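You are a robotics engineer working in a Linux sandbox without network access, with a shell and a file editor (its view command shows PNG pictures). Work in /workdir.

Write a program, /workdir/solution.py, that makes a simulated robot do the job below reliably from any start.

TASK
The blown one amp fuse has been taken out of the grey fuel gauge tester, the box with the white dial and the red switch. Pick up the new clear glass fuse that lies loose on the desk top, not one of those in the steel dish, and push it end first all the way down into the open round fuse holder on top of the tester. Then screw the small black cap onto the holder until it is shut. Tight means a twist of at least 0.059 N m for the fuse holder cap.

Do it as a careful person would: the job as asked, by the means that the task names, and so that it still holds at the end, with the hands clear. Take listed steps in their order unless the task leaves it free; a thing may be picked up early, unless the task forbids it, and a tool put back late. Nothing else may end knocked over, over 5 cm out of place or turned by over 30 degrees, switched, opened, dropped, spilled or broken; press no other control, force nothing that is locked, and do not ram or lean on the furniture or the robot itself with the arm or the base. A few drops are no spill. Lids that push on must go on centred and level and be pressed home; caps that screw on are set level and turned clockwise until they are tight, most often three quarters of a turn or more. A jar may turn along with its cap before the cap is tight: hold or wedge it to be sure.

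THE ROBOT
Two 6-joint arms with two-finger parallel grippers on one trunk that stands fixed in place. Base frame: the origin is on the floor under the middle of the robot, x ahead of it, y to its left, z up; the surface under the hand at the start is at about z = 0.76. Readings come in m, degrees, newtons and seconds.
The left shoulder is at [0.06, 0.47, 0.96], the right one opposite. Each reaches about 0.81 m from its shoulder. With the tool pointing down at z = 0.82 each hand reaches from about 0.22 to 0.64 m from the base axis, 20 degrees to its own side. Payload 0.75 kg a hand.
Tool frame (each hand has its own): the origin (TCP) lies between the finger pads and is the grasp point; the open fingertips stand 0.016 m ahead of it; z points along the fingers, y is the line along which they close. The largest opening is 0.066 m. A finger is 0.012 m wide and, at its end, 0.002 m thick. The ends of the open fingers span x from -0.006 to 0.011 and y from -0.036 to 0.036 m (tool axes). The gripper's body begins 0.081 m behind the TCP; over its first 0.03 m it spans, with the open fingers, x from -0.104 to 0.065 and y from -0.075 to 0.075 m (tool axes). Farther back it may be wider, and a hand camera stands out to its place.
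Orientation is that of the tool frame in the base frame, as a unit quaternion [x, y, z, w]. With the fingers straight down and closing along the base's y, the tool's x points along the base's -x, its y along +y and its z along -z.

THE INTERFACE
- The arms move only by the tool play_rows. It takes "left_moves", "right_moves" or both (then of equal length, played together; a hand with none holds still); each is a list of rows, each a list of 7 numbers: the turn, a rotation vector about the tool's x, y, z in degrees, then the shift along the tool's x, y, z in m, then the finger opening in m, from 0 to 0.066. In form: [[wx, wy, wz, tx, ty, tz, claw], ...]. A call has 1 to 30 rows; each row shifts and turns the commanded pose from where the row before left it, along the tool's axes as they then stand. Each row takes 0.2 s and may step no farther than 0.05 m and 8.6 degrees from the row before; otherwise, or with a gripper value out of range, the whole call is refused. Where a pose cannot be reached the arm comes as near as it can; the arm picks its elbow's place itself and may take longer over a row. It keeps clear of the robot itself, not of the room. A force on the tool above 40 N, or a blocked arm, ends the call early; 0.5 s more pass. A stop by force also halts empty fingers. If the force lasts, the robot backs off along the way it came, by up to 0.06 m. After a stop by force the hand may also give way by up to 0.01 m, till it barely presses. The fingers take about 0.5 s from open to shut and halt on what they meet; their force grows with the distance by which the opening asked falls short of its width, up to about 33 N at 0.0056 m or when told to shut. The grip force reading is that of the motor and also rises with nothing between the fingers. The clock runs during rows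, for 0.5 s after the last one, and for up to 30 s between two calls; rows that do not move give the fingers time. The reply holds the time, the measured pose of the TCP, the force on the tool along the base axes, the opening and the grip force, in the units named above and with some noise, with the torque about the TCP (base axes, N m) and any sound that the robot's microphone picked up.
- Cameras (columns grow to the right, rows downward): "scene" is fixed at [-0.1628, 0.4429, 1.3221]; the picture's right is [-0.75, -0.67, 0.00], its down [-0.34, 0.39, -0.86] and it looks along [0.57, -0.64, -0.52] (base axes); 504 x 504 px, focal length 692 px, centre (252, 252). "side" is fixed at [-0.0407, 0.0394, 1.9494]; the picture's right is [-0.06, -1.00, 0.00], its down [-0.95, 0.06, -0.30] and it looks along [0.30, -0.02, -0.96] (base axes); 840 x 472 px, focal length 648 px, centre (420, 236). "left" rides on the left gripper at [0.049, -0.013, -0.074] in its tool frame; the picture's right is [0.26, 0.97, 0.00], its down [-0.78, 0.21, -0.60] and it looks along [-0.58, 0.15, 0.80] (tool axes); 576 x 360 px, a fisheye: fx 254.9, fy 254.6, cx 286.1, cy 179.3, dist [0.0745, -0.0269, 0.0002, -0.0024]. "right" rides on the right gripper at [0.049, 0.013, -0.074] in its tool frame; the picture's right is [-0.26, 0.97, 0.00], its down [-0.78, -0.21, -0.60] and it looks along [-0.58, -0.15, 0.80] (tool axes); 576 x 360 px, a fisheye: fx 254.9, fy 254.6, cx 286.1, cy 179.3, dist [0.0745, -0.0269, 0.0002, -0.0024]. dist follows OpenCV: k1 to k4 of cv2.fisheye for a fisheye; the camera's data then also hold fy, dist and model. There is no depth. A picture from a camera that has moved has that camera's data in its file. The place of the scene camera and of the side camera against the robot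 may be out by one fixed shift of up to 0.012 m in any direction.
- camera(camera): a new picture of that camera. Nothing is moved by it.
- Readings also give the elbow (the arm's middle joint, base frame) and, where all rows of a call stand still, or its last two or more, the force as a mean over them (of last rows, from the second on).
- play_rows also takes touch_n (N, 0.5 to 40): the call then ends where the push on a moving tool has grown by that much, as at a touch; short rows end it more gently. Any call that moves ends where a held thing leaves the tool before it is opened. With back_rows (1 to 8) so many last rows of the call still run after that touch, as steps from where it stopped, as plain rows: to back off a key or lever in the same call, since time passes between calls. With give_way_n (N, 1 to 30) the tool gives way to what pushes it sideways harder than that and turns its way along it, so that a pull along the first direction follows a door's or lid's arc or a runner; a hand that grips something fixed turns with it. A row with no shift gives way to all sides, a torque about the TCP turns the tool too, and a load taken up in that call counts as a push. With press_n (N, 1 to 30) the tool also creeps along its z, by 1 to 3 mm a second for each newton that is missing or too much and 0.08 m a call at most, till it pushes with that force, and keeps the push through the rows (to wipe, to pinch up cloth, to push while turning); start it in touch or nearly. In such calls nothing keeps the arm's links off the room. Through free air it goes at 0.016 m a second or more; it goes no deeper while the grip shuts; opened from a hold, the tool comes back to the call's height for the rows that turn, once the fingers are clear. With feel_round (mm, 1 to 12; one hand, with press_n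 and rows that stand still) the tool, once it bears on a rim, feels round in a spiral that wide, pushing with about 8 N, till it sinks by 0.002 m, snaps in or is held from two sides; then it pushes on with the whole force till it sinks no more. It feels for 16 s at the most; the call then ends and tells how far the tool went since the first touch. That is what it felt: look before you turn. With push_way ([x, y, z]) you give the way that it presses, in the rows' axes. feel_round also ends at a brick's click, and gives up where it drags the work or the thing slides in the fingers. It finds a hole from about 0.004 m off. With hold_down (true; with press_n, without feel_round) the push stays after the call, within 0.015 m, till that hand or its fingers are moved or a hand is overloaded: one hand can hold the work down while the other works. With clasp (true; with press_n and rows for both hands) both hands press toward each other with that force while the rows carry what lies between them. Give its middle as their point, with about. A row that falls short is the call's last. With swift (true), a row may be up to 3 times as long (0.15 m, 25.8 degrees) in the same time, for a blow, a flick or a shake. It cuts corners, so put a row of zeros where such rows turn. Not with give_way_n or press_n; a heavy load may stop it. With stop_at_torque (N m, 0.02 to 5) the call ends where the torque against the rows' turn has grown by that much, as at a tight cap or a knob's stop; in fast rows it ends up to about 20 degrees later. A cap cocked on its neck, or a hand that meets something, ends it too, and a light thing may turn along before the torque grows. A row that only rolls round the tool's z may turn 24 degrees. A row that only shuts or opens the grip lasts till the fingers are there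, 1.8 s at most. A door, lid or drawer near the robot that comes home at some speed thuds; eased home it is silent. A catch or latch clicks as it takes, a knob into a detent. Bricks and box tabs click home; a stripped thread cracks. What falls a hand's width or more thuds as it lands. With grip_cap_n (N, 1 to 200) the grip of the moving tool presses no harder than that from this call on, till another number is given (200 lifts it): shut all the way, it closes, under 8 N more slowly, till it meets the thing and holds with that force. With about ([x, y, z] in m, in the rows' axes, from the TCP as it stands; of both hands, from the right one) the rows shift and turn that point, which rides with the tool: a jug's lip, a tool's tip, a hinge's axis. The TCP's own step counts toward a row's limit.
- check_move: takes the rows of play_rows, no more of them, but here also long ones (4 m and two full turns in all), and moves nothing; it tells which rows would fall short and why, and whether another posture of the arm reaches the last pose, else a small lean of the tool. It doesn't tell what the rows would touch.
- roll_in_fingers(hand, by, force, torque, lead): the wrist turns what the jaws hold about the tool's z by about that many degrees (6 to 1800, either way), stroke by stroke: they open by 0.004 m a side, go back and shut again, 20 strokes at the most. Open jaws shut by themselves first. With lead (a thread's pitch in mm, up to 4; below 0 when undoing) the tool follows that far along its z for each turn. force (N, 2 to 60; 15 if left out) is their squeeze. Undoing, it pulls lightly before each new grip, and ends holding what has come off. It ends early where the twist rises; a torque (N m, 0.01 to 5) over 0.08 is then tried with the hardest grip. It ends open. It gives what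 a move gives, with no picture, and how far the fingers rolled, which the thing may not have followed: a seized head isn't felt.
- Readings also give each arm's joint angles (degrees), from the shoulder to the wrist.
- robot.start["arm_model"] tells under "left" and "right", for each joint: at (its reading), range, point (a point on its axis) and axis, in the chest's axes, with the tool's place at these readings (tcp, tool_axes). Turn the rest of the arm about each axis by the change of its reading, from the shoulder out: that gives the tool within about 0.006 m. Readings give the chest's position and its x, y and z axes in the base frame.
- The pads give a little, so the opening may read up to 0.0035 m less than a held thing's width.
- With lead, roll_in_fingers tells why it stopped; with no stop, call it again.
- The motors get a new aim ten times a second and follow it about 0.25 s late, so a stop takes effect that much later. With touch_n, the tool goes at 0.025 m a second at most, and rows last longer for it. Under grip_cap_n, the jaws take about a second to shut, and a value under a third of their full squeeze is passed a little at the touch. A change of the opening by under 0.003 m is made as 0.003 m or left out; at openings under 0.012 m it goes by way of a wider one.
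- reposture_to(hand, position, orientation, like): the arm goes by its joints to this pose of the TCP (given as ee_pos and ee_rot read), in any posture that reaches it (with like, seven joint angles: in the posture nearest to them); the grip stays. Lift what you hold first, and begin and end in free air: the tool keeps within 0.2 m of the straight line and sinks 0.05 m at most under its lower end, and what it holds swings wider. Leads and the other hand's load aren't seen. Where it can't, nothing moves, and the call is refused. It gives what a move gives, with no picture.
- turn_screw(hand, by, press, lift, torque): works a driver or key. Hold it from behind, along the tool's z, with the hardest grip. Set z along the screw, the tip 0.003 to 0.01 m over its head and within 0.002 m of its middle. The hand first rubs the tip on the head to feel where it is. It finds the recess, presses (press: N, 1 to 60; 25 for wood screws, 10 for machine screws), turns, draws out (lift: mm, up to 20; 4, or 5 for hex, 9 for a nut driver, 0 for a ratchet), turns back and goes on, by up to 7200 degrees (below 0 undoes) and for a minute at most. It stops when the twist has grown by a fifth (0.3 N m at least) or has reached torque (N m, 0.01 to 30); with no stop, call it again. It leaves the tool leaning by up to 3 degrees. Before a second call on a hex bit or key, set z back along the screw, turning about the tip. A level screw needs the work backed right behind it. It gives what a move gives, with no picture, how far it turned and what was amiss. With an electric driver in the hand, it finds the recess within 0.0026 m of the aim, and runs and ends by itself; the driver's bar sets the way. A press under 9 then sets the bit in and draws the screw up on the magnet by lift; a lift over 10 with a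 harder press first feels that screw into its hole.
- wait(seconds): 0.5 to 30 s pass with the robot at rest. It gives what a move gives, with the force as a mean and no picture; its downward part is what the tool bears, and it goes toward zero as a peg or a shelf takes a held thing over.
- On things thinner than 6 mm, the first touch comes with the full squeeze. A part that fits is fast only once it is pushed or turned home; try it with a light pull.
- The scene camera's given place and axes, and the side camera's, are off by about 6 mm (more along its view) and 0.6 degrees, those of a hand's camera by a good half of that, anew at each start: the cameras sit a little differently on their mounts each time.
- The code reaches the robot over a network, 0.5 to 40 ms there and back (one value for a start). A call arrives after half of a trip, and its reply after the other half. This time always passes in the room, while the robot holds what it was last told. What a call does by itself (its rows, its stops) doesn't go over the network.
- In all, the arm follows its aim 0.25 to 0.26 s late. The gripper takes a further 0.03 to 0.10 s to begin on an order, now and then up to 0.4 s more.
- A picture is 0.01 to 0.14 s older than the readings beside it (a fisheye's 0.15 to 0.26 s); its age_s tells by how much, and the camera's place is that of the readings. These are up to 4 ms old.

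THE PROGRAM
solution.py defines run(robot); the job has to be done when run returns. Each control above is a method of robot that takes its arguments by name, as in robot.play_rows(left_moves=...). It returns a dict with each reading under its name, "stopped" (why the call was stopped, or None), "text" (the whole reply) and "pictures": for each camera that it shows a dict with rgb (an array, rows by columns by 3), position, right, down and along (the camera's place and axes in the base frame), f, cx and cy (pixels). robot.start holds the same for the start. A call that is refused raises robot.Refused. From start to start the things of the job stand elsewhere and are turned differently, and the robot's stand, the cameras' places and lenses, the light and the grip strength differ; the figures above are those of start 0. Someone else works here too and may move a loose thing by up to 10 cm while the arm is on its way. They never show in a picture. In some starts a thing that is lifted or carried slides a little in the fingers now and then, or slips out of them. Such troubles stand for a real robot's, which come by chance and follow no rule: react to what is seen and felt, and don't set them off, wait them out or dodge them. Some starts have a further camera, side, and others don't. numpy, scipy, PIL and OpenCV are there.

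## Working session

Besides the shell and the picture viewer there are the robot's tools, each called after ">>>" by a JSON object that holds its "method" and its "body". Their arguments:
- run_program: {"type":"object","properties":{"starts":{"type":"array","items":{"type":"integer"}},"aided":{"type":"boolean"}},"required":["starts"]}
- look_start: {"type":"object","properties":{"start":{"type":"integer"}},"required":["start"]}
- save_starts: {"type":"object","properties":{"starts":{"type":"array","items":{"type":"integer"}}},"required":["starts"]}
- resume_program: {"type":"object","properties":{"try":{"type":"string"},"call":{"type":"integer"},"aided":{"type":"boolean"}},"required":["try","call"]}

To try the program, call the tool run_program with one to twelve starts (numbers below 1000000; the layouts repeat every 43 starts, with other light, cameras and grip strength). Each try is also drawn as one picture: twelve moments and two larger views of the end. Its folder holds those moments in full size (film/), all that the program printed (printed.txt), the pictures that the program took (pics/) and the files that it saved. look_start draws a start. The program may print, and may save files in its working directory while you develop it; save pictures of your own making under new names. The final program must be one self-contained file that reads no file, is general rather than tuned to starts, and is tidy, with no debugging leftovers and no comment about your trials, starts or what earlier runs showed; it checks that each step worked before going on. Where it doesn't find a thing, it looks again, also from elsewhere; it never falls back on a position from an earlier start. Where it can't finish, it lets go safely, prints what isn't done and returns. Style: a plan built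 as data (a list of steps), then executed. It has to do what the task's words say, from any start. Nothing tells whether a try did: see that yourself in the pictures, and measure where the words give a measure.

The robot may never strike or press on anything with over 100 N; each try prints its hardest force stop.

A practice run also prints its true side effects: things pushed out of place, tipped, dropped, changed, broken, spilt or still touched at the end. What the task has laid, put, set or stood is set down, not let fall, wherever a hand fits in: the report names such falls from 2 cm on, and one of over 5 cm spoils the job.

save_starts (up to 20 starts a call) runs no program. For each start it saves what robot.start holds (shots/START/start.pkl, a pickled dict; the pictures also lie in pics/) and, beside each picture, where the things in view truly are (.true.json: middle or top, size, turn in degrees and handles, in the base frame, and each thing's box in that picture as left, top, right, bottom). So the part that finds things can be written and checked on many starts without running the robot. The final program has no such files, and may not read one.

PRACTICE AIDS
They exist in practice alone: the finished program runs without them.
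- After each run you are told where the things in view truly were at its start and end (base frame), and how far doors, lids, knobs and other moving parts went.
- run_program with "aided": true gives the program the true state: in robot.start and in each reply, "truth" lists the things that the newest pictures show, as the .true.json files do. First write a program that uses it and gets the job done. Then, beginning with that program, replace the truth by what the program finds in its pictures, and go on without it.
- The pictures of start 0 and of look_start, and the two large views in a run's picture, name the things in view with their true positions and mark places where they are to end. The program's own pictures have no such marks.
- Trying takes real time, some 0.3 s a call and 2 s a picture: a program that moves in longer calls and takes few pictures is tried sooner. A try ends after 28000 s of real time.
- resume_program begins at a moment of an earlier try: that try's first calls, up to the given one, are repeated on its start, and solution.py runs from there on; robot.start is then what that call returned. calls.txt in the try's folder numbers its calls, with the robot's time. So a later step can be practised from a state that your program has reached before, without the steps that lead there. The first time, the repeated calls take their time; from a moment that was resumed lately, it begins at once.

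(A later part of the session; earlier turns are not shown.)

```bash
cd /workdir && cat parts/50_arm.py parts/60_bench.py
```

```text
# ---------------------------------------------------------------- an arm

def edges(corners):
    """The corners of a convex body and points on the lines between them."""
    return np.unique([a + share * (b - a) for a, b in product(corners, corners) for share in (0, 0.25, 0.5)], axis=0)


FINGER = np.array([[8.6, 0, 16], [-1.8, 0, 16], [8.6, 2, 16], [-1.8, 2, 16], [19, 33, -40], [-15, 33, -40],
                   [20, 0, -66], [-16, 0, -66], [20, 36, -66], [-16, 36, -66]]) * MM
FINGER_SKIN = edges(FINGER)[edges(FINGER)[:, 2] > -0.045]
# the faces of the fingers' rail, the camera and the bracket opposite it
HAND_SKIN = np.concatenate([level_grid(np.array([x, 0, z]), half_x, half_y, 15).reshape(-1, 3) * MM
                            for x, z, half_x, half_y in ((0, -81, 30, 75), (50, -68, 15, 30), (-74, -81, 30, 30), (-130, -120, 0, 30))])


def fingers(points, opening):
    return [(points + [0, opening / 2, 0]) * [1, side, 1] for side in (1, -1)]


def hand_skin(position, axes, opening):
    return np.concatenate([HAND_SKIN, *fingers(FINGER_SKIN, opening)]) @ axes.T + position


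class Arm:
    """Moves one arm. Poses are true ones: the readings corrected by what the calibration has found."""

    # doubt about the joints' zeros, the links' sag, and the camera's turn and shift on its mount
    SPREAD = np.r_[np.array([1.5, 0.8, 1, 2.5, 2, 2.5]) * DEG, 0.03, 0.06, 0.06, [0.3 * DEG] * 3, [3 * MM] * 3]
    READING_NOISE = np.r_[[0.1 * MM] * 3, [0.06 * DEG] * 3]

    def __init__(self, robot, hand):
        self.robot, self.hand = robot, hand
        self.model = Kinematics(hand, robot.start)
        self.faults = np.zeros(len(self.SPREAD))
        self.note(robot.start)
        self.aim, self.claw, self.load = self.joints, min(self.opening, WIDE_OPEN), 0.0
        view, (position, axes) = View(robot.start["pictures"][hand]), self.model.pose(self.joints)
        self.mount = (view.position - position) @ axes, axes.T @ view.axes

    def note(self, reply):
        self.reply = reply
        self.opening = reply[self.hand + "_opening"]
        coarse = self.model.from_reading(reply[self.hand + "_joint angles"])
        (position, axes), slopes = self.model.pose(coarse), self.model.slopes(coarse) / self.READING_NOISE
        turned = Rotation.from_quat(reply[self.hand + "_ee_rot"]).as_matrix()
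        errors = np.r_[reply[self.hand + "_ee_pos"] - position, turn_between(axes, turned)] / self.READING_NOISE
        self.joints = coarse + np.linalg.solve(slopes @ slopes.T + np.eye(6) / (0.04 * DEG) ** 2, slopes @ errors)

    def bend(self, joints, faults):
        return faults[:6] + np.r_[0, 0, faults[6:9] * self.model.levers(joints), 0]

    def pose(self, joints=None):
        joints = self.joints if joints is None else joints
        return self.model.pose(joints + self.bend(joints, self.faults))

    def posture(self, position, axes, near=None, stretch=False):
        """Readings at which the tool truly has a pose."""
        joints = self.model.joints(position, axes, near, stretch)
        return None if joints is None else joints - self.bend(joints, self.faults)

    def ease(self, joints):
        """How far a posture stays from the joints' stops, a stretched elbow and a straight wrist."""
        if joints is None:
            return -1.0
        stops = np.minimum(joints - self.model.limits[:, 0], self.model.limits[:, 1] - joints)
        return min(stops.min(), 0.8 * (joints[2] - 18 * DEG), abs(joints[4]) - 8 * DEG)

    def camera(self, joints, faults):
        position, axes = self.model.pose(joints + self.bend(joints, faults))
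        return position + axes @ (self.mount[0] + faults[12:]), axes @ turn(faults[9:12]) @ self.mount[1]

    def look(self):
        self.note(self.robot.wait(seconds=0.5))
        view = View(self.robot.camera(camera=self.hand)["pictures"][self.hand])
        view.position, view.axes = self.camera(self.joints, self.faults)
        position, axes = self.pose()
        for finger in fingers(FINGER, self.opening):
            view.hide(finger @ axes.T + position, 2)
        return view

    def play(self, rows):
        rows = [[*map(float, row), float(self.claw)] for row in rows]
        for first in range(0, len(rows), 30):
            self.note(self.robot.play_rows(**{self.hand + "_moves": rows[first:first + 30]}))
            if self.reply["stopped"]:
                self.aim = self.joints
                raise Setback(f"the {self.hand} arm was stopped: {self.reply['stopped']}")

    def follow(self, postures):
        """Plays a row for each posture."""
        poses = [self.model.pose(joints) for joints in [self.aim, *postures]]
        self.aim = postures[-1]
        self.play([np.r_[turn_between(a, b) @ a / DEG, (q - p) @ a] for (p, a), (q, b) in zip(poses, poses[1:])])

    def sweep(self, route, stride=0.025):
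        """Follows a route of postures, a function of 0 to 1, in rows of about equal length."""
        shares = np.linspace(0, 1, 61)
        postures = np.array([route(share) for share in shares])
        poses = [self.model.pose(joints) for joints in postures]
        cost = np.cumsum([0] + [max(np.linalg.norm(q - p) / stride, np.linalg.norm(turn_between(a, b)) / (7 * DEG),
                                    np.abs(change).max() / (9 * DEG), 1e-6)
                                for (p, a), (q, b), change in zip(poses, poses[1:], np.diff(postures, axis=0))])
        steps = np.interp(np.linspace(0, cost[-1], int(cost[-1]) + 2)[1:], cost, shares)
        self.follow([route(share) for share in steps])

    def headroom(self, joints):
        return hand_skin(*self.pose(joints), self.claw)[:, 2].min()

    def travel(self, goal):
        """Goes to a posture by the joints, in an arc that keeps the hand and what hangs from it over the tester."""
        start = self.aim
        least = min(self.headroom(start), self.headroom(goal), SAFE_Z + self.load) - 2 * MM
        for arc in np.arange(0, 40, 2) * DEG:
            def route(share):
                return start + (goal - start) * share - [0, arc * 4 * share * (1 - share), 0, 0, 0, 0]
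            if all(self.headroom(route(share)) > least for share in np.linspace(0.05, 0.95, 19)):
                break
        self.sweep(route)

    def glide(self, position, axes, stride=0.006, unwind=False):
        """Moves the aim straight on by as much as the hand is short of a pose.

        With unwind the shoulder, which friction holds far longer than the other joints, first gets its lead.
        """
        start, (now, turned), base = self.joints, self.pose(), self.aim.copy()
        twist = turn_between(turned, axes)
        rows = int(max(np.linalg.norm(position - now) / stride, np.linalg.norm(twist) / (5 * DEG))) + 1
        changes = [self.posture(now + share * (position - now), turn(share * twist) @ turned, start, True) - start
                   for share in np.arange(1, rows + 1) / rows]
        outreach = flat(self.model.links(start)[1] - self.model.shoulder)
        if unwind and changes[-1][1] > 0:
            base[1] = max(base[1], start[1] + 0.9 * DEG * outreach)
        elif unwind:
            base[1] = min(base[1], start[1] - 3.4 * DEG * outreach)
        self.follow([base] * unwind + [base + change for change in changes])

    def lift(self, height):
        position, axes = self.pose()
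        self.glide(position + height * UP, axes, 0.008, unwind=True)

    def aloft(self, position, axes):
        """A position at a safe height over a pose, drawn in toward the shoulder as far as the reach demands."""
        position = position + max(SAFE_Z + self.load - hand_skin(position, axes, self.claw)[:, 2].min(), 0) * UP
        inward = heading(bearing(self.model.shoulder - position))
        for _ in range(40):
            joints = self.posture(position, axes)
            if joints is not None and joints[2] > 28 * DEG:
                break
            position = position + 5 * MM * inward
        return position

    def approach(self, position, axes):
        """Comes to a pose from above."""
        self.travel(self.posture(self.aloft(position, axes), axes, stretch=True))
        self.glide(position, axes, 0.015)

    def withdraw(self):
        """Draws the hand straight up out of its work, and on to a safe height."""
        if self.headroom(self.joints) < SAFE_Z - 0.01:
            for _ in range(3):
                self.lift(0.01)
            position, axes = self.pose()
            self.glide(self.aloft(position, axes), axes, 0.015)

    def lead(self):
        """How far the aim lies under the hand, which tells how hard the hand presses."""
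        return self.pose()[0][2] - self.pose(self.aim)[0][2]

    def shift(self, step):
        """Moves the aim without turning it, which shakes the hand least."""
        position, axes = self.model.pose(self.aim)
        self.follow([self.model.joints(position + step, axes, self.aim, True)])

    def where(self, point):
        position, axes = self.pose()
        return position + axes @ point

    def lower(self, point, goal, axes, gate, patience=2.5 * MM):
        """Lets a point of the tool down a plumb line to a goal, feeling for a touch from the height gate on.

        Returns False if the hand comes to bear on something before.
        """
        self.glide(at_height(goal, max(gate + 0.02, self.where(point)[2] - 0.012)) - axes @ point, axes, unwind=True)
        leads, last = [], np.inf
        for _ in range(70):
            now = self.where(point)
            above, off = now[2] - gate, goal - now
            if off[2] > -0.5 * MM:
                return True
            if above > 2 * MM or len(leads) < 3:
                leads.append(self.lead())
            elif self.lead() > max(leads[-8:]) + patience:
                return False
            share = 0.4 if above > 2 * MM else 0.3 * (now[2] < last - 0.5 * MM)
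            self.shift(at_height(share * off, -np.clip(0.13 * above, 1.4 * MM, 5 * MM)))
            last = now[2]
        raise Setback(f"the {self.hand} hand does not come down")

    def grip(self, opening):
        self.claw = opening
        self.play(np.zeros((2, 6)))

    def park(self):
        waist = self.aim[0] / 2
        self.travel(self.model.joints(self.model.shoulder + 0.22 * heading(waist) + 0.12 * UP, tool_axes(waist)))


# ---------------------------------------------------------------- what is where

class Thing:
    """The fuse or the cap. Its axis points to the end that meets the holder; face is the radius of the other end."""

    def __init__(self, name, length, radius, face, spot, measure):
        self.name, self.length, self.radius, self.face = name, length, radius, face
        self.spot, self.measure = spot, measure
        self.middle = self.axis = None
        self.ruled_out = []


class Bench:
    """Finds and measures the tester, the fuse and the cap."""

    # the tester's body, dial, switch, socket and battery: x and y from the holder and height over the panel, in mm
    BLOCKS = np.array([((-125, -24, -99), (23, 60, 0)), ((-121, -12, -99), (-58, 50, 5)), ((-52, -7, -99), (-30, 7, 9)),
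                       ((-22, 29, -99), (8, 51, 20)), ((-111, 59, -99), (-83, 83, 10))]) * MM
    # front and top of the platform that carries the arms, with the margin that the robot itself keeps
    PLATFORM = np.array([0.2, 0.85])
    MAP_STEP = 4 * MM

    def __init__(self, robot):
        self.robot, self.panel = robot, Panel()
        self.arms = [Arm(robot, hand) for hand in HANDS]
        self.fuse = Thing("fuse", FUSE_LENGTH, FUSE_RADIUS, FUSE_FACE, spot_fuses, measure_fuse)
        self.cap = Thing("cap", CAP_HEIGHT, CAP_RADIUS, CAP_FACE, spot_caps, measure_cap)
        self.views = [View(picture) for picture in robot.start["pictures"].values()]
        self.middle = np.mean([arm.model.shoulder for arm in self.arms], 0) + [0.33, 0, 0]
        self.desk = level_grid(at_height(self.middle, DESK_Z), 0.45, 0.45, self.MAP_STEP)
        self.room = np.zeros(self.desk.shape[:2])
        self.holder = self.yaw = self.working = None
        self.calibrated = []

    def panel_middle(self):
        return self.holder + about_z(self.yaw) @ Panel.MIDDLE

    def distance(self, points):
        """From the tester and the robot's own platform to the nearest of some points."""
        local = ((points - self.holder) @ about_z(self.yaw))[:, None]
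        gaps = np.maximum(np.maximum(self.BLOCKS[:, 0] - local, local - self.BLOCKS[:, 1]), 0)
        return min(np.linalg.norm(gaps, axis=-1).min(), flat(np.maximum(points[:, ::2] - self.PLATFORM, 0)).min())

    def room_at(self, point):
        """How far the desk is known to be bare round a point."""
        column, row = np.clip((point - self.desk[0, 0])[:2] / self.MAP_STEP, 0, len(self.room) - 1).round().astype(int)
        return self.room[row, column]

    def map_desk(self, views):
        self.room = np.max([self.room] + [bare_wood(view, self.desk, self.MAP_STEP) for view in views], 0)

    def overview(self):
        """Pictures of the fixed cameras, with the arms out of their way."""
        for arm in self.arms:
            arm.park()
        views = [View(self.robot.camera(camera=name)["pictures"][name]) for name in self.robot.start["pictures"] if name not in HANDS]
        self.map_desk(views)
        return views

    def find_tester(self, views):
        score, holder, yaw = max((self.panel.search(view, self.middle, 0.45, np.arange(0, 360, 8) * DEG, 3 * MM)
                                  for view in views), key=lambda found: found[0])
        if score < 0.2:
            raise Setback("the tester is not to be seen")
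        self.holder, self.yaw = holder, yaw

    def guess(self, thing, views):
        """Takes the place on which the pictures agree best for that of a thing."""
        clues = [clue for view in views for clue in thing.spot(view, self.middle, 0.38, 1.6 * MM)
                 if self.distance(clue[1][None]) > 0 and all(flat(clue[1] - place) > 0.025 for place in thing.ruled_out)]
        if not clues:
            raise Setback(f"the {thing.name} is not to be seen")
        _, thing.middle, thing.axis = max(clues, key=lambda clue: 0.01 * clue[0] + sum(
            score ** 2 for score, middle, _ in clues if flat(middle - clue[1]) < 0.03))

    def vantage_points(self, arm, target):
        """Postures at a safe height from which a hand's camera sees a point over the fingertips."""
        eye, postures = arm.mount[0], []
        sight = np.array([22, 0, 16]) * MM - eye
        for yaw, lean in product(np.arange(0, 360, 15) * DEG, np.array([0, 22, -22, 45, -45]) * DEG):
            axes = tool_axes(yaw, lean)
            ray = axes @ sight / -(axes @ sight)[2]
            height = max(SAFE_Z + arm.load - hand_skin(-axes @ eye, axes, WIDE_OPEN)[:, 2].min() - target[2],
                         0.15 / np.linalg.norm(ray))
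            joints = arm.posture(target - height * ray - axes @ eye, axes)
            if arm.ease(joints) > 5 * DEG and abs(joints[3]) < 70 * DEG and flat(ray) < 1.3:
                postures.append(joints)
        return postures

    def views_of(self, arm, target, most=3):
        """Pictures of a point from different sides, the steepest first, each taken only when it is asked for."""
        options = sorted(self.vantage_points(arm, target), key=lambda q: flat(arm.camera(q, arm.faults)[0] - target)
                         + 0.02 * abs(q[3]) + 0.01 * np.abs(q - arm.aim).max())
        for _ in range(most):
            if options:
                arm.travel(options[0])
                view = arm.look()
                options = [q for q in options if flat(arm.camera(q, arm.faults)[0] - view.position) > 0.05]
                yield view

    def see_panel(self, view, least, reach, swing):
        """The marks of the panel that a picture shows, and their pixels."""
        yaws = self.yaw + np.arange(-swing, swing + 1, 3) * DEG
        score, holder, yaw = self.panel.search(view, self.panel_middle(), reach, yaws, 1.5 * MM)
        if score > 0.17:
            _, _, points, pixels = self.panel.follow(view, holder, yaw, 0.01)
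            if len(points) >= least:
                return points, pixels
        return None

    def track(self, view, least=3, reach=0.02, swing=12):
        """Corrects the tester's place by a picture of a calibrated hand, and tells whether that showed it."""
        found = self.see_panel(view, least, reach, swing)
        if found:
            x = fit(lambda x: (view.pixels(found[0] @ about_z(self.yaw + x[3]).T + self.holder + x[:3]) - found[1]) / 0.3,
                    np.array([0.1, 0.1, 0.5 * MM, 0.5]))
            self.holder, self.yaw = self.holder + x[:3], self.yaw + x[3]
        return bool(found)

    def sight_tester(self, arm):
        """Measures the tester from above, wherever it may have been moved."""
        if not any(self.track(view, 5, 0.12, 45) for view in self.views_of(arm, self.panel_middle())):
            self.find_tester(self.overview())
            if not any(self.track(view, 5, 0.05) for view in self.views_of(arm, self.panel_middle())):
                raise Setback("the tester is not where it was")

    def use(self, arm):
        """Gives an arm the bench to itself, calibrated and with its own measure of where the tester is."""
        if arm is not self.working:
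            if self.working:
                self.working.park()
            self.working = arm
            if arm in self.calibrated:
                self.sight_tester(arm)
        if arm not in self.calibrated:
            self.calibrate(arm)

    def calibrate(self, arm):
        """Fits the arm's faults and the tester's place to pictures of the panel from many postures."""
        options, route = self.vantage_points(arm, self.panel_middle()), [arm.aim]
        weights = np.array([3, 3, 3, 1.5, 1.5, 1])
        for _ in range(12 * bool(options)):
            route.append(max(options, key=lambda q: min(np.linalg.norm(weights * (q - other)) for other in route)))
        route, shots, misfits = route[1:], [], []
        while route and len(shots) + len(route) >= 7:
            arm.travel(route.pop(int(np.argmin([np.abs(q - arm.aim).max() for q in route]))))
            view = arm.look()
            found = self.see_panel(view, 5, 0.04 if shots else 0.07, 15)
            if found:
                shots.append((view, arm.joints, *found))
                misfits = self.adjust(arm, shots)
        print(f"calibrated {arm.hand}", np.round(misfits, 2))
        if len(shots) < 7 or max(misfits) > 1.5:
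            arm.faults = 0 * arm.faults
            self.find_tester(self.overview())
            raise Setback(f"the {arm.hand} arm could not be calibrated")
        self.map_desk([shot[0] for shot in shots])
        self.calibrated.append(arm)

    def adjust(self, arm, shots):
        """Fits faults and tester to the pictures so far; returns each picture's misfit in pixels."""
        def errors(x):
            for view, joints, points, pixels in shots:
                view.position, view.axes = arm.camera(joints, x[4:])
                yield view.pixels(points @ about_z(self.yaw + x[3]).T + holder + x[:3]) - pixels

        holder = at_height(self.holder, PANEL_Z)
        x = fit(lambda x: np.concatenate(list(errors(x))) / 0.5, np.r_[0.02, 0.02, MM, 0.1, arm.SPREAD], np.r_[np.zeros(4), arm.faults])
        misfits = [flat(error).mean() for error in errors(x)]
        self.holder, self.yaw, arm.faults = holder + x[:3], self.yaw + x[3], x[4:]
        return misfits

    def confirm(self, arm, thing):
        """Measures a thing from close above, and tells whether it is there."""
        for view in self.views_of(arm, thing.middle):
            found = thing.measure(view, thing.middle, 0.04)
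            if found:
                thing.middle, thing.axis = found
                return True
        return False

    def search(self, thing):
        """Looks afresh for a thing that is not where it was thought to be, farther round each time."""
        thing.ruled_out.append(thing.middle)
        tries = len(thing.ruled_out)
        places = [thing.middle + 0.07 * tries * heading(angle + tries) for angle in np.arange(0, 360, 120) * DEG]
        views = [view for place in places for view in self.views_of(self.working, place, 1)]
        self.guess(thing, views + self.overview())
```

```bash
cd /workdir && cat parts/70_planner.py parts/80_job.py
```

```text
# ---------------------------------------------------------------- which arm, and which way round

Choice = namedtuple("Choice", "merit arm yaw lean")
YAWS = np.arange(0, 360, 15) * DEG
GAP = 7 * MM  # between a thing and each open finger
PADS = np.array([3.9, 0, 13]) * MM
CAP_MIDDLE = CAP_SEAT + CAP_HEIGHT / 2


def best_of(choices):
    return max(choices, key=lambda choice: choice.merit)


def standing(axis):
    return abs(axis[2]) > 0.7


def grip_point(thing, lean):
    """A thing's middle in the tool frame. The fuse is thin, so the fingertips go right down to the desk."""
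    if thing.name == "cap":
        return PADS
    return FINGER[0] + np.array([5 * MM + 6.4 * MM * lean, 0, FUSE_RADIUS]) @ tool_axes(0, lean)


class Planner:
    """Rates poses of the hands: merit 1 is a comfortable posture with room to spare, under 0 is out of the question."""

    def __init__(self, bench):
        self.bench = bench

    def merit(self, arm, point, goal, axes, opening, beside=None):
        position = goal - axes @ point
        low, high = arm.posture(position, axes), arm.posture(position + 0.05 * UP, axes)
        merit = min(arm.ease(low), arm.ease(high), 25 * DEG) / (25 * DEG)
        if merit <= 0:
            return -1.0
        skin = hand_skin(position, axes, opening)
        room = self.bench.distance(skin) - MM
        if beside is not None:
            room = min(room, np.linalg.norm(skin - beside, axis=-1).min() - 0.02)
        camera = position + axes @ arm.mount[0]
        unknown = camera[2] < DESK_Z + 0.07 and flat(camera) > flat(goal) and self.bench.room_at(camera) < 0.03
        return min(merit, room / (5 * MM)) - 0.1 * abs(low[3]) - 0.4 * unknown + 0.05 * (arm is self.bench.working)

    def at_holder(self, arm, point, height, lean, opening):
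        """The best yaw for bringing a point of the tool to a height over the holder."""
        goal = self.bench.holder + height * UP
        return best_of(Choice(self.merit(arm, point, goal, tool_axes(yaw, lean), opening), arm, yaw, lean) for yaw in YAWS)

    def upright(self):
        """The arm that comes down best on the holder, leaning no more than its reach demands."""
        choices = [self.at_holder(arm, PADS, CAP_MIDDLE, lean, 0.02)
                   for arm, lean in product(self.bench.arms, np.arange(0, 25, 6) * DEG)]
        return best_of(choice._replace(merit=choice.merit - 2.5 * choice.lean) for choice in choices)

    def fitting(self, arm, thing, point, lean):
        """How to bring a thing that is held at a point to the holder, with the tool at a lean."""
        height = CAP_MIDDLE if thing is self.bench.cap else FUSE_LENGTH / 2 - 7 * MM
        return self.at_holder(arm, point, height, lean, 2 * (thing.radius + GAP))

    def on_desk(self, arm, thing, middle, yaw, lean):
        other = self.bench.cap.middle if thing is self.bench.fuse else None
        merit = self.merit(arm, grip_point(thing, lean), middle, tool_axes(yaw, lean), 2 * (thing.radius + GAP), other)
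        return Choice(merit - 0.4 * lean, arm, yaw, lean)

    def grasps(self, arm, thing, middle, axis, leans):
        yaws = YAWS[::2] if standing(axis) else [bearing(axis), bearing(-axis)]
        return [self.on_desk(arm, thing, middle, yaw, lean * DEG) for yaw, lean in product(yaws, leans)]

    def delivery(self, thing, middle, axis, fittings):
        """The best grasp with which an arm also gets a thing to the holder; fittings keeps what has been rated.

        A lying thing is taken with the hand leaning one way, and stood on end by leaning it the other way.
        """
        choices = []
        leans, tipping = ((0, 15, 30), 0) if standing(axis) else ((45,), np.pi / 2)
        for arm in self.bench.arms:
            for grasp in self.grasps(arm, thing, middle, axis, leans):
                key = arm, grasp.lean - tipping
                if key not in fittings:
                    fittings[key] = self.fitting(arm, thing, grip_point(thing, grasp.lean), key[1]).merit
                choices.append(grasp._replace(merit=min(grasp.merit + 0.2 * tipping, fittings[key])))
        return best_of(choices)

    def layby(self, thing, grasp, fittings):
        """The nearest bare spot where a held thing can be put down for a good delivery: its merit, place and yaw."""
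        spots = self.bench.desk[::5, ::5][self.bench.room[::5, ::5] > 0.035]
        best = -1.0, None, None
        for spot in sorted(spots, key=lambda spot: flat(spot - thing.middle))[:250]:
            middle = at_height(spot, thing.middle[2])
            puts = [self.on_desk(grasp.arm, thing, middle, yaw, grasp.lean) for yaw in YAWS]
            for put in [best_of(puts)] if standing(thing.axis) else puts:
                if put.merit > best[0]:
                    axis = about_z(put.yaw - grasp.yaw) @ thing.axis
                    merit = min(put.merit + 0.15, self.delivery(thing, middle, axis, fittings).merit) - 0.5 * flat(spot - thing.middle)
                    best = max(best, (merit, middle, put.yaw), key=lambda option: option[0])
            if best[0] > 1 - 0.5 * flat(spot - thing.middle) - 0.15:
                break
        return best

    def route(self, thing):
        """A grasp, and where to put the thing down on the way if no arm can bring it to the holder at one go."""
        fittings = {}
        direct = self.delivery(thing, thing.middle, thing.axis, fittings)
        if direct.merit < 0.65:
            grasp = best_of(grasp for arm in self.bench.arms for grasp in self.grasps(arm, thing, thing.middle, thing.axis, (0, 15, 30, 45)))
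            merit, *layby = self.layby(thing, grasp, fittings)
            if min(merit, grasp.merit + 0.15) > max(direct.merit + 0.15, 0):
                return grasp, layby
        return direct, None


# ---------------------------------------------------------------- the job

class Hold:
    """A thing in a hand: its middle and axis in the tool frame."""

    def __init__(self, arm, thing, middle, axis):
        self.arm, self.thing, self.middle, self.axis = arm, thing, middle, axis

    def foot(self):
        return self.middle + self.axis * self.thing.length / 2

    def lean(self):
        """Of the tool, for the thing to hang plumb."""
        return np.arctan2(self.axis[0], self.axis[2])

    def firm(self):
        return abs(self.arm.opening + 1.3 * MM - 2 * self.thing.radius) < 2 * MM

    def remeasure(self, view):
        """Follows the thing's sliding in the fingers by its end face."""
        position, axes = self.arm.pose()
        sideways = np.array([np.cross([0, 1, 0], self.axis), [0, 1, 0]])
        face = self.middle - self.axis * self.thing.length / 2
        contrast, offset = view.settle(lambda x: cylinder(position + axes @ (face + x @ sideways), axes @ self.axis, self.thing.face, 0),
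                                       3.2 * MM, 0.4 * MM)
        print("in hand", round(contrast, 2), (offset / MM).round(1))
        if contrast < 0.35 or not self.firm():
            raise Setback(f"the {self.thing.name} has slipped")
        self.middle = self.middle + offset @ sideways


class Job:
    def __init__(self, robot):
        self.bench = Bench(robot)
        self.planner = Planner(self.bench)
        self.hold = None
        self.twists = []

    def survey(self):
        bench = self.bench
        views = bench.overview()
        bench.find_tester(views)
        for thing in (bench.fuse, bench.cap):
            bench.guess(thing, views + bench.views)

    def fetch(self, thing):
        """Ends with a thing in a hand that can bring it to the holder."""
        bench = self.bench
        thing.ruled_out.clear()
        for _ in range(8):
            arm = self.planner.route(thing)[0].arm
            bench.use(arm)
            if not bench.confirm(arm, thing):
                bench.search(thing)
                continue
            grasp, layby = self.planner.route(thing)
            print("route", thing.name, thing.middle, round(grasp.merit, 2), grasp.arm.hand, round(grasp.yaw / DEG), round(grasp.lean / DEG), layby)
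            if grasp.arm is arm and grasp.merit > 0:
                self.pick(thing, grasp)
                if layby is None:
                    return
                self.put_down(layby[0], tool_axes(layby[1], grasp.lean))
        raise Setback(f"the {thing.name} cannot be reached")

    def pick(self, thing, grasp):
        arm, axes, point = grasp.arm, tool_axes(grasp.yaw, grasp.lean), grip_point(thing, grasp.lean)
        axis = thing.axis if standing(thing.axis) else heading(grasp.yaw)
        arm.claw = 2 * (thing.radius + GAP)
        arm.approach(thing.middle + 0.04 * UP - axes @ point, axes)
        to_the_desk = thing is self.bench.fuse
        arm.lower(point, thing.middle - to_the_desk * 6 * MM * UP, axes, thing.middle[2] + MM)
        arm.grip(0.0)
        position, axes = arm.pose()
        middle = at_height(thing.middle, arm.where(point)[2]) if to_the_desk else thing.middle
        hold = Hold(arm, thing, (middle - position) @ axes * [1, 0, 1], axis @ axes * [1, 0, 1])
        print("picked", (hold.middle / MM).round(1), arm.opening)
        if not hold.firm():
            raise Setback(f"the fingers missed the {thing.name}")
        self.hold, self.origin, arm.load = hold, (thing.middle, axes), 0.012
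        arm.withdraw()

    def let_go(self):
        arm = self.hold.arm
        arm.grip(2 * (self.hold.thing.radius + GAP))
        self.hold, arm.load = None, 0.0
        arm.withdraw()

    def put_down(self, middle, axes):
        hold = self.hold
        hold.arm.approach(middle + 0.04 * UP - axes @ hold.middle, axes)
        hold.remeasure(hold.arm.look())
        hold.arm.lower(hold.middle, middle - 8 * MM * UP, axes, middle[2] + 2 * MM)
        hold.thing.middle = at_height(hold.arm.where(hold.middle), middle[2])
        hold.thing.axis = -UP if standing(axes @ hold.axis) else heading(bearing(axes @ hold.axis))
        self.let_go()

    def fuse_top(self, view):
        """Where the top of the fuse is, which stands loosely in the holder."""
        top = self.bench.holder + FUSE_TOP * UP
        contrast, offset = view.settle(lambda x: cylinder(top + np.r_[x, 0], UP, FUSE_FACE, 0), 3.5 * MM, 0.5 * MM)
        print("fuse top", round(contrast, 2), (offset / MM).round(1))
        return top + np.r_[offset, 0] * (contrast > 0.4)

    def mate(self, mouth):
        """Lets the held thing down until its foot has entered; mouth tells from a picture where that begins.

        After each touch on a rim the hand lifts, measures again and tries the likeliest place that is left.
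        """
        bench, hold, arm = self.bench, self.hold, self.hold.arm
        yaw = self.planner.fitting(arm, hold.thing, hold.middle, hold.lean()).yaw
        axes, aside = tool_axes(yaw, hold.lean()), max(0.01 - 0.032 * hold.lean(), 0) * heading(yaw)
        offsets = level_grid(0, 4 * MM, 4 * MM, 0.25 * MM)
        chances = (1 + ((offsets @ about_z(yaw) / [1.2 * MM, 0.7 * MM, 1]) ** 2).sum(-1) / 4) ** -3
        for attempt in range(8):
            position = bench.holder + (0.04 + FUSE_TOP * (hold.thing is bench.cap)) * UP - axes @ hold.foot()
            if attempt:
                arm.glide(position + aside, axes)
            else:
                arm.approach(position + aside, axes)
            view = arm.look()
            if not bench.track(view):
                print("not tracked")
                arm.withdraw()
                bench.sight_tester(arm)
                arm.approach(bench.holder + (0.04 + FUSE_TOP * (hold.thing is bench.cap)) * UP - axes @ hold.foot() + aside, axes)
                view = arm.look()
            hold.remeasure(view)
            target = mouth(view)
            offset = offsets[np.unravel_index(np.argmax(blurred(chances, 2.5)), chances.shape)]
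            arm.glide(target + offset + 0.035 * UP - axes @ hold.foot(), axes, 0.015)
            arm.lower(hold.foot(), target + offset - 7 * MM * UP, axes, target[2] + MM)
            miss = arm.where(hold.foot()) - target
            print("landed", (offset / MM).round(1), (miss / MM).round(1))
            if miss[2] < -4 * MM:
                return
            chances *= 1 - 0.9 * np.exp(-(flat(offsets - miss) / (1.1 * MM)) ** 4)
            for _ in range(3):
                arm.lift(0.008)
        raise Setback(f"the {hold.thing.name} does not go in")

    def insert_fuse(self):
        self.fetch(self.bench.fuse)
        self.mate(lambda view: self.bench.holder)
        self.let_go()

    def come_down(self, choice, point, height, gate):
        """Brings a point of the tool down onto the holder's axis, after a look at where that is."""
        bench, arm, axes = self.bench, choice.arm, tool_axes(choice.yaw, choice.lean)
        arm.approach(bench.holder + (gate + 0.035) * UP - axes @ point, axes)
        if not bench.track(arm.look()):
            print("not tracked")
            arm.withdraw()
            bench.sight_tester(arm)
            arm.approach(bench.holder + (gate + 0.035) * UP - axes @ point, axes)
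        return arm.lower(point, bench.holder + height * UP, axes, bench.holder[2] + gate)

    def press(self, arm, point, force):
        """Pushes a point down the holder's axis until it stands still under more force; returns its height."""
        heights = []
        while len(heights) < 25:
            now = arm.where(point) - self.bench.holder
            heights.append(now[2])
            still = len(heights) > 4 and heights[-5] - now[2] < 0.5 * MM
            if force(now[2], still):
                break
            arm.shift(at_height(-0.25 * now, -2.5 * MM))
        print("press", (np.array(heights) / MM).round(1), arm.reply[arm.hand + "_contact_force"])
        return heights[-1]

    def push_fuse(self):
        choice = self.planner.upright()
        arm = choice.arm
        self.bench.use(arm)
        tips = np.array([3.4 + 12 * choice.lean, 0, 16]) * MM
        arm.claw = 0.0
        arm.load = 0.0
        self.come_down(choice, tips, FUSE_TOP - 5 * MM, FUSE_LENGTH - 3 * MM)
        height = self.press(arm, tips, lambda height, still: height < FUSE_TOP - 4 * MM or (still and height < FUSE_TOP + 2 * MM)
                            or arm.reply[arm.hand + "_contact_force"][2] > 32)
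        arm.withdraw()
        if height < FUSE_TOP - 4 * MM:
            raise Undone("there is no fuse in the holder")
        if height > FUSE_TOP + 2 * MM:
            raise Setback("the fuse is not all the way down")

    def seat_cap(self):
        self.fetch(self.bench.cap)
        self.mate(self.fuse_top)
        height = self.press(self.hold.arm, self.hold.foot(), lambda height, still: still and height < CAP_SEAT + 3 * MM)
        if height > CAP_SEAT + 3 * MM:
            raise Setback("the cap does not go down on the holder")
        self.let_go()

    def stroke(self, choice):
        """The yaws, clockwise, through which an arm can turn the cap without letting go."""
        arm, middle = choice.arm, self.bench.holder + CAP_MIDDLE * UP

        def onward(step):
            yaws = []
            while len(yaws) < 66:
                axes = tool_axes(choice.yaw + step * (len(yaws) + 1), choice.lean)
                joints = arm.posture(middle - axes @ PADS, axes)
                if arm.ease(joints) < 12 * DEG:
                    break
                yaws.append(choice.yaw + step * (len(yaws) + 1))
            return yaws

        return onward(5 * DEG)[::-1] + [choice.yaw] + onward(-5 * DEG)

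    def tighten_cap(self):
        bench, cap, choice = self.bench, self.bench.cap, self.planner.upright()
        arm, turned = choice.arm, 0
        bench.use(arm)
        while turned < 3 * np.pi:
            yaws = self.stroke(choice)
            arm.claw = 2 * (cap.radius + GAP)
            self.come_down(choice._replace(yaw=yaws[0]), PADS, CAP_MIDDLE, CAP_MIDDLE)
            arm.grip(0.0)
            self.hold = Hold(arm, cap, PADS, None)
            if not self.hold.firm():
                self.let_go()
                raise Undone("there is no cap on the holder")
            arm.shift(-5 * MM * UP)
            tight = False
            for _ in yaws[1:]:
                position, axes = arm.model.pose(arm.aim)
                spin = turn(-5 * DEG * UP @ arm.pose()[1] @ axes.T)
                arm.follow([arm.model.joints(position + axes @ PADS - spin @ axes @ PADS, spin @ axes, arm.aim, True)])
                turned += 5 * DEG
                self.twists.append(np.array(arm.reply[arm.hand + "_wrist_torque"]) @ -arm.model.pose(arm.joints)[1][:, 2])
                tight = len(self.twists) > 10 and np.mean(self.twists[-4:]) > np.median(self.twists) + 0.075
                if tight:
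                    break
            print("twists", np.round(self.twists, 2), ((arm.where(PADS) - bench.holder) / MM).round(1))
            self.let_go()
            if tight:
                return
        raise Setback("the cap does not get tight")

    def retire(self):
        self.bench.sight_tester(self.bench.working)
        self.bench.working.park()

    def recover(self):
        """Gets the working hand empty and clear."""
        arm = self.bench.working
        if arm:
            if self.hold and self.hold.firm():
                arm.withdraw()
                self.put_down(*self.origin)
            self.hold, arm.load = None, 0.0
            arm.grip(max(arm.opening, 0.02))
            arm.withdraw()


PLAN = [
    ("find the tester, the fuse and the cap", Job.survey),
    ("put the fuse into the holder", Job.insert_fuse),
    ("push the fuse all the way down", Job.push_fuse),
    ("set the cap on the holder", Job.seat_cap),
    ("screw the cap tight", Job.tighten_cap),
    ("draw the hands back", Job.retire),
]


def run(robot):
    job, index, setbacks = Job(robot), 0, 0
    while index < len(PLAN) and setbacks < 8:
        name, step = PLAN[index]
        try:
            step(job)
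            print(f"done: {name}")
            index += 1
        except (Setback, robot.Refused) as trouble:
            print(f"trouble, trying to {name}: {trouble}")
            index, setbacks = index - isinstance(trouble, Undone), setbacks + 1
            try:
                job.recover()
            except (Setback, robot.Refused) as trouble:
                print(f"trouble, getting clear: {trouble}")
    for name, _ in PLAN[index:]:
        print(f"not done: {name}")
```

```bash
cd /workdir && cat dev/build.sh dev/logger.py dev/lib.py dev/y5.py dev/xr.py dev/mkresume.py; ls dev runs shots
```

```text
#!/bin/sh
# build.sh experiment.py : parts + experiment + logger
cd /workdir; cat parts/[1-8]*.py "$1" dev/logger.py > solution.py; python3 -m py_compile solution.py


# ---- dev harness
import pickle, time, sys, traceback
np.set_printoptions(precision=4, suppress=True, linewidth=170)
LOG=[]; ARMS={}; BENCH=[]
class Logger:
    def __init__(s, robot): s.r=robot; s.start=robot.start; s.Refused=robot.Refused; s.n=globals().get('RES',{}).get('n',0)
    def __getattr__(s, name):
        def call(**kw):
            rep=getattr(s.r,name)(**kw); s.n+=1
            f=sys._getframe(1); names=[]
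            while f and len(names)<7: names.append(f.f_code.co_name); f=f.f_back
            LOG.append(dict(n=s.n,call=name,kw=kw,rep=rep,who=names,arms={h:(a.joints.copy(),a.aim.copy(),a.faults.copy(),a.mount,a.opening) for h,a in ARMS.items()},extra={k:np.copy(getattr(BENCH[0],k)) for k in ('holder','yaw')} if BENCH else None))
            return rep
        return call
_init=Arm.__init__
def _init2(s,robot,hand): _init(s,robot,hand); ARMS[hand]=s
Arm.__init__=_init2
_binit=Bench.__init__
def _binit2(s,*a): _binit(s,*a); BENCH.append(s)
Bench.__init__=_binit2
def note(tag,**kw): LOG.append(dict(n=-1,call='note',tag=tag,**kw))
_run=run
def run(robot):
    lg=Logger(robot)
    try: _run(lg)
    except Exception: traceback.print_exc(file=sys.stdout)
    finally: pickle.dump(dict(start=lg.start,log=LOG),open('log.pkl','wb'))
import pickle,time,glob,sys,json
exec(''.join(open(f).read() for f in sorted(glob.glob('/workdir/parts/[1-8]*.py'))))
np.set_printoptions(precision=2,suppress=True,linewidth=170)
sys.path.insert(0,'/workdir')
from tools_truth import truth
def start(s): return pickle.load(open(f'/workdir/shots/{s}/start.pkl','rb'))
def show(im,k=1,g=1.0):
    im=np.asarray(im,np.float32)
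    if im.ndim==2: im=np.dstack([im]*3)
    im=(255*(np.clip(im,0,255)/255)**g).astype(np.uint8)[...,::-1]
    return np.ascontiguousarray(cv2.resize(im,None,fx=k,fy=k,interpolation=cv2.INTER_CUBIC) if k!=1 else im)
def sheet(ims,cols,path='/workdir/view/a.png'):
    h=max(i.shape[0] for i in ims); w=max(i.shape[1] for i in ims); rows=(len(ims)+cols-1)//cols
    o=np.zeros((rows*(h+2),cols*(w+2),3),np.uint8)
    for n,i in enumerate(ims): y,x=(n//cols)*(h+2),(n%cols)*(w+2); o[y:y+i.shape[0],x:x+i.shape[1]]=i
    cv2.imwrite(path,o)
def label(im,t): cv2.putText(im,str(t),(2,11),0,0.4,(0,255,255),1); return im
class FakeRobot:
    def __init__(s,start): s.start=start
def load(run):
    D=pickle.load(open(glob.glob(f'/workdir/runs/{run}*/log.pkl')[0],'rb')); fr=FakeRobot(D['start']); A={h:Arm(fr,h) for h in HANDS}; V=[]
    for e in D['log']:
        if e['call']=='camera':
            c=e['kw']['camera']; v=View(e['rep']['pictures'][c]); v.n=e['n']; v.cam=c; v.who=e['who']; v.truth={t['name']:t for t in e['rep'].get('truth',[])}
            if c in HANDS:
                a=A[c]; a.joints,a.aim,a.faults,a.mount,a.opening=e['arms'][c]
                v.position,v.axes=a.camera(a.joints,a.faults); v.tool=a.pose(); v.opening=a.opening; v.joints=a.joints; v.faults=a.faults
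                for finger in fingers(FINGER,a.opening): v.hide(finger@v.tool[1].T+v.tool[0],2)
            V.append(v)
    return D,V,A
def crop(v,pt,w=50,h=45,k=4,g=0.6,draw=()):
    c=np.round(v.pixels(pt)).astype(int); im=show(np.pad(v.rgb,((200,200),(200,200),(0,0)))[np.clip(c[1],0,v.rgb.shape[0])-h+200:,np.clip(c[0],0,v.rgb.shape[1])-w+200:][:2*h,:2*w],k,g)
    for P,col in draw: cv2.polylines(im,[((v.outline(P)-c+[w,h]+.5)*k*16).astype(np.int32)],True,col,1,cv2.LINE_AA,4)
    return label(im,v.n)
exec(open('dev/lib.py').read())
for s in map(int,sys.argv[1:]):
    S=start(s); j=Job(FakeRobot(S)); b=j.bench; fixed=[v for v in b.views if v.fisheye is None]; b.map_desk(fixed); T=truth(s)
    b.holder=at_height(T['tester fuse holder']['top'],PANEL_Z); b.yaw=T['tester fuse holder']['yaw']*DEG
    b.fuse.middle=np.array(T['one amp fuse']['centre']); b.fuse.axis=heading((T['one amp fuse']['yaw']+90)*DEG); b.cap.middle=np.array(T['fuse holder cap']['centre']); b.cap.axis=-UP
    out=f'{s:2d}'
    for th in (b.fuse,b.cap):
        t=time.time(); g,l=j.planner.route(th); out+=f' | {th.name} {g.arm.hand[0]} m{g.merit:.2f} yaw{g.yaw/DEG:4.0f} lean{g.lean/DEG:3.0f}'
        if l:
            d=j.planner.delivery(th,l[0],about_z(l[1]-g.yaw)@th.axis,{}); out+=f' -> ({l[0][0]:.2f},{l[0][1]:.2f}) yaw{l[1]/DEG:4.0f} {d.arm.hand[0]} m{d.merit:.2f} yaw{d.yaw/DEG:4.0f} lean{d.lean/DEG:3.0f}'
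        out+=f' {time.time()-t:.0f}s'
    u=j.planner.upright(); print(out,f'| up {u.arm.hand[0]} m{u.merit:.2f} lean{u.lean/DEG:.0f} stroke{len(j.stroke(u))*5}')
def resumed(robot):
    real=robot.start; robot.start=RES['start']; b=Bench(robot)
    for a in b.arms:
        a.joints,a.aim,a.faults,a.mount,a.opening=RES['arms'][a.hand]; a.note(RES['rep']); a.claw=min(a.opening,WIDE_OPEN)
    return b
# usage: mkresume.py RUN CALL  -> prints a snippet defining RES (state at that call)
import pickle,sys,glob,base64,zlib
D=pickle.load(open(glob.glob(f'/workdir/runs/{sys.argv[1]}*/log.pkl')[0],'rb')); n=int(sys.argv[2])
L=D['log']; i=[k for k,e in enumerate(L) if e['n']==n][0]
nxt=[e for e in L[i+1:] if e['n']>0]
e=L[i]
S=dict(D['start']); S.pop('truth',None)
R=dict(n=n,start=S,arms=e['arms'],rep={k:v for k,v in e['rep'].items() if k!='pictures'},extra=e.get('extra'))
print('import base64,zlib,pickle\nRES=pickle.loads(zlib.decompress(base64.b64decode(%r)))'%base64.b64encode(zlib.compress(pickle.dumps(R))))
dev:
CAL.pkl
E.pkl
E2.pkl
E3.pkl
ba.py
ba2.py
base0.py
base1.py
build.sh
e1.py
e2.py
geo.py
kin.py
lib.py
logger.py
mean.pkl
mkresume.py
res.py
sheet.py
t1.py
t2.py
t3.py
t4.py
t5.py
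t6.py
t7.py
t8.py
u1.py
u2.py
u3.py
u4.py
u5.py
u6.py
u7.py
u8.py
u9.py
v1.py
v2.py
v3.py
w1.py
w2.py
w3.py
w4.py
w5.py
w6.py
w7.py
x1.py
x10.py
x11.py
x12.py
x2.py
x3.py
x4.py
x5.py
x6.py
x7.py
x8.py
x9.py
xc.py
xr.py
y1.py
y2.py
y3.py
y4.py
y5.py

runs:
003_start26
004_start0
005_start0
006_start11
006_start2
006_start7
007_start2
008_start2
009_start2
010_start2
011_start2
012_start2
013_start2
014_start0
015_start2
016_start2
017_start2
018_start2
019_start2
020_start2

shots:
0
1
10
11
12
13
14
15
16
17
18
19
2
20
21
22
23
24
25
26
27
28
29
3
4
5
6
7
8
9
```

```bash
cd /workdir && dev/build.sh /dev/null && wc -l solution.py
```

```text
1297 solution.py
```

>>> {"method": "run_program", "body": {"starts": [2], "aided": true}}

```text
start 2: the program ran to its end; ended at 372 s after 345 calls; force stops 0; side effects: none; picture: runs/021_start2/film.png
truly, at the start (base frame, m): one amp fuse middle [0.37, -0.11, 0.763], turned -90.0 degrees; tester fuse holder top [0.321, 0.052, 0.794], turned 180.0 degrees; fuel gauge tester middle [0.373, 0.024, 0.795], turned 180.0 degrees; tester switch middle [0.362, 0.052, 0.814], turned to -10.0 degrees (shut -10.0, open 10.0); fuel gauge needle middle [0.421, 0.034, 0.812], turned to -0.0 degrees (shut 0.0, open 100.0); tester battery middle [0.418, -0.019, 0.796], turned 180.0 degrees; fuse holder cap middle [0.44, -0.13, 0.77], turned -90.0 degrees; test probe middle [0.514, 0.212, 0.768], turned 108.0 degrees; test probe middle [0.539, 0.203, 0.768], turned 104.0 degrees; smoked five amp fuse middle [0.61, -0.138, 0.767], turned -90.0 degrees; five amp fuse middle [0.61, -0.114, 0.767], turned -85.0 degrees; fuse dish middle [0.61, -0.115, 0.77], turned -90.0 degrees; fifteen amp fuse middle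 [0.614, -0.126, 0.767], turned -95.0 degrees; black lead plug middle [0.61, 0.252, 0.797], turned -70.0 degrees; red lead plug middle [0.628, 0.22, 0.797], turned -70.0 degrees; smoked one amp fuse middle [0.635, -0.12, 0.767], turned 0.0 degrees
truly, at the end (base frame, m): one amp fuse middle [0.325, 0.053, 0.81], turned -143.0 degrees; tester fuse holder top [0.325, 0.053, 0.794], turned 179.0 degrees; fuel gauge tester middle [0.376, 0.023, 0.795], turned 179.0 degrees; fuse holder cap middle [0.325, 0.053, 0.821], turned 134.0 degrees; tester switch middle [0.365, 0.052, 0.814], turned to -10.0 degrees (shut -10.0, open 10.0); test probe middle [0.514, 0.212, 0.768], turned 108.0 degrees; test probe middle [0.539, 0.203, 0.768], turned 104.0 degrees
truly, parts that move: tester switch turns from -10 (shut) to 10 (open) degrees: -10 at the start, -10 to -10 on the way, -10 at the end; fuel gauge needle turns from 0 (shut) to 100 (open) degrees: -0 at the start, -0 to -0 on the way, 0 at the end; multimeter dial turns from 0 (shut) to 135 (open) degrees: 0 at the start, 0 to 0 on the way, 0 at the end
done: find the tester, the fuse and the cap
calibrated right [0.29 0.32 0.51 0.27 0.21 0.28 0.46 0.25 0.23 0.33 0.38 0.19]
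route fuse [ 0.376  -0.1146  0.7632] 0.92 right -1 45 None
picked [-0.2 -0.  20.3] 0.005
in hand 0.83 [0.5 0.3]
landed [0. 0. 0.] [-0.7  0.6  1.1]
in hand 0.86 [0.  0.1]
landed [ 0.2 -0.5  0. ] [ 1.5  1.6 -6.7]
done: put the fuse into the holder
calibrated left [0.26 0.35 0.26 0.19 0.35 0.33 0.25 0.3  0.29 0.35 0.25 0.24]
press [22.  19.2 17.3 15.4 15.2 15.  15.1 15.1] [4.5, -8.8, 20.8]
done: push the fuse all the way down
route cap [ 0.4458 -0.1346  0.77  ] 0.94 right 30 15 None
picked [ 4.4 -0.  11.9] 0.0155
in hand 0.82 [-0.5  0.2]
fuse top 0.6 [ 0.4 -1.1]
landed [0. 0. 0.] [ 0.3  0.1 -7.4]
press [8.6 6.2 4.4 1.9 1.9 2.  1.7 1.7] [-0.3, -2.6, 13.3]
done: set the cap on the holder
twists [ 0.05  0.07  0.07  0.05  0.08  0.07  0.08  0.04  0.11  0.05  0.05  0.05  0.04 -0.01  0.02  0.    0.    0.01  0.02  0.   -0.01 -0.02  0.09  0.03  0.01 -0.   -0.01  0.05
  0.04  0.08  0.07  0.09  0.07  0.17  0.16] [ 1.1 -2.3  9.8]
done: screw the cap tight
done: draw the hands back
```

View /workdir/runs/021_start2/film.png

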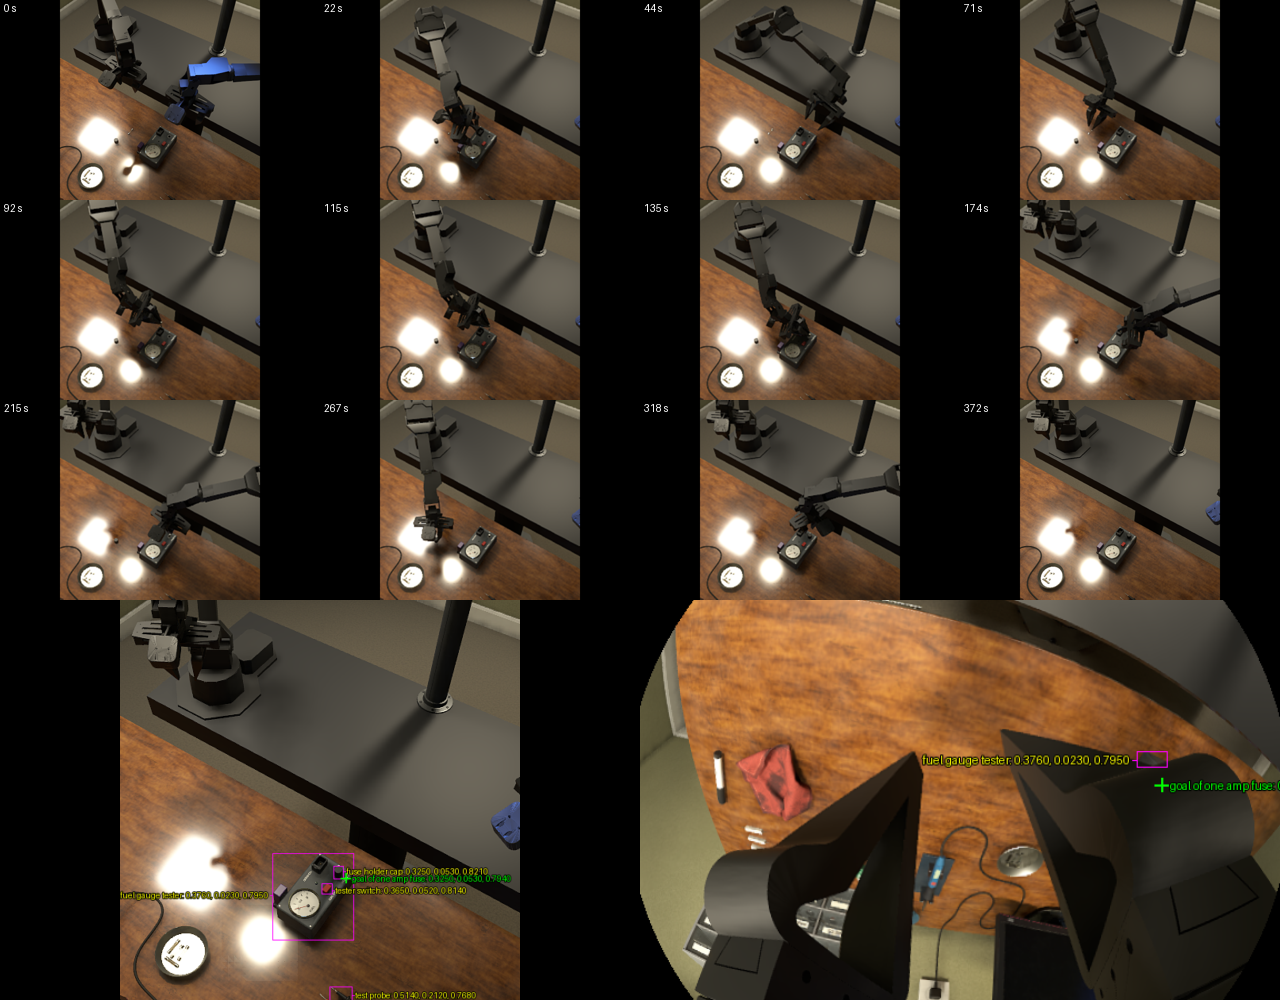

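```bash
cd /workdir && ls runs/021_start2 runs/021_start2/film && head -c 1500 runs/021_start2/calls.txt && du -sh runs/021_start2 && df -h /workdir | tail -1
```

```text
runs/021_start2:
calls.txt
film
film.png
log.pkl
pics
printed.txt
solution.py

runs/021_start2/film:
00_0s.png
01_22s.png
02_44s.png
03_71s.png
04_92s.png
05_115s.png
06_135s.png
07_174s.png
08_215s.png
09_267s.png
10_318s.png
11_372s.png
1 3.0 s play_rows
2 5.7 s play_rows
3 5.7 s camera
4 5.8 s camera
5 15.4 s play_rows
6 16.5 s wait
7 16.5 s camera
8 18.5 s play_rows
9 19.6 s wait
10 19.6 s camera
11 22.4 s play_rows
12 23.4 s wait
13 23.4 s camera
14 24.9 s play_rows
15 25.9 s wait
16 25.9 s camera
17 27.6 s play_rows
18 28.6 s wait
19 28.6 s camera
20 31.2 s play_rows
21 32.2 s wait
22 32.2 s camera
23 37.5 s play_rows
24 38.5 s wait
25 38.5 s camera
26 40.3 s play_rows
27 41.3 s wait
28 41.3 s camera
29 44.2 s play_rows
30 45.2 s wait
31 45.2 s camera
32 46.9 s play_rows
33 47.9 s wait
34 48.0 s camera
35 50.6 s play_rows
36 51.6 s wait
37 51.6 s camera
38 53.8 s play_rows
39 54.8 s wait
40 54.8 s camera
41 57.8 s play_rows
42 58.8 s wait
43 58.8 s camera
44 65.5 s play_rows
45 66.2 s play_rows
46 67.7 s play_rows
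47 69.0 s play_rows
48 69.7 s play_rows
49 70.4 s play_rows
50 71.1 s play_rows
51 71.8 s play_rows
52 72.6 s play_rows
53 73.3 s play_rows
54 74.0 s play_rows
55 74.7 s play_rows
56 75.5 s play_rows
57 76.2 s play_rows
58 77.0 s play_rows
59 77.7 s play_rows
60 78.4 s play_rows
61 79.1 s play_rows
62 79.8 s play_rows
63 80.5 s play_rows
64 81.2 s play_rows
65 82.0 s play_rows
66 83.1 s play_rows
67 84.2 s play_rows
68 85.3 s play_rows
69 86.4 s play_rows
70 88.3 s play_rows
71 92.1 s play_rows
72 93.0 s play_rows
73 94.0 s wait
74 94.0 s camera
75 95.3 s play_rows
76 96.4 s play_rows
77 97.1 s play_rows
78 97.8 s play_rows
79 98.5 s play_rows
80 99.3 s play_rows
81 100.0 s play_rows
82 100.7 s42M	runs/021_start2
/dev/vda        252G  2.7G   79G   4% /
```

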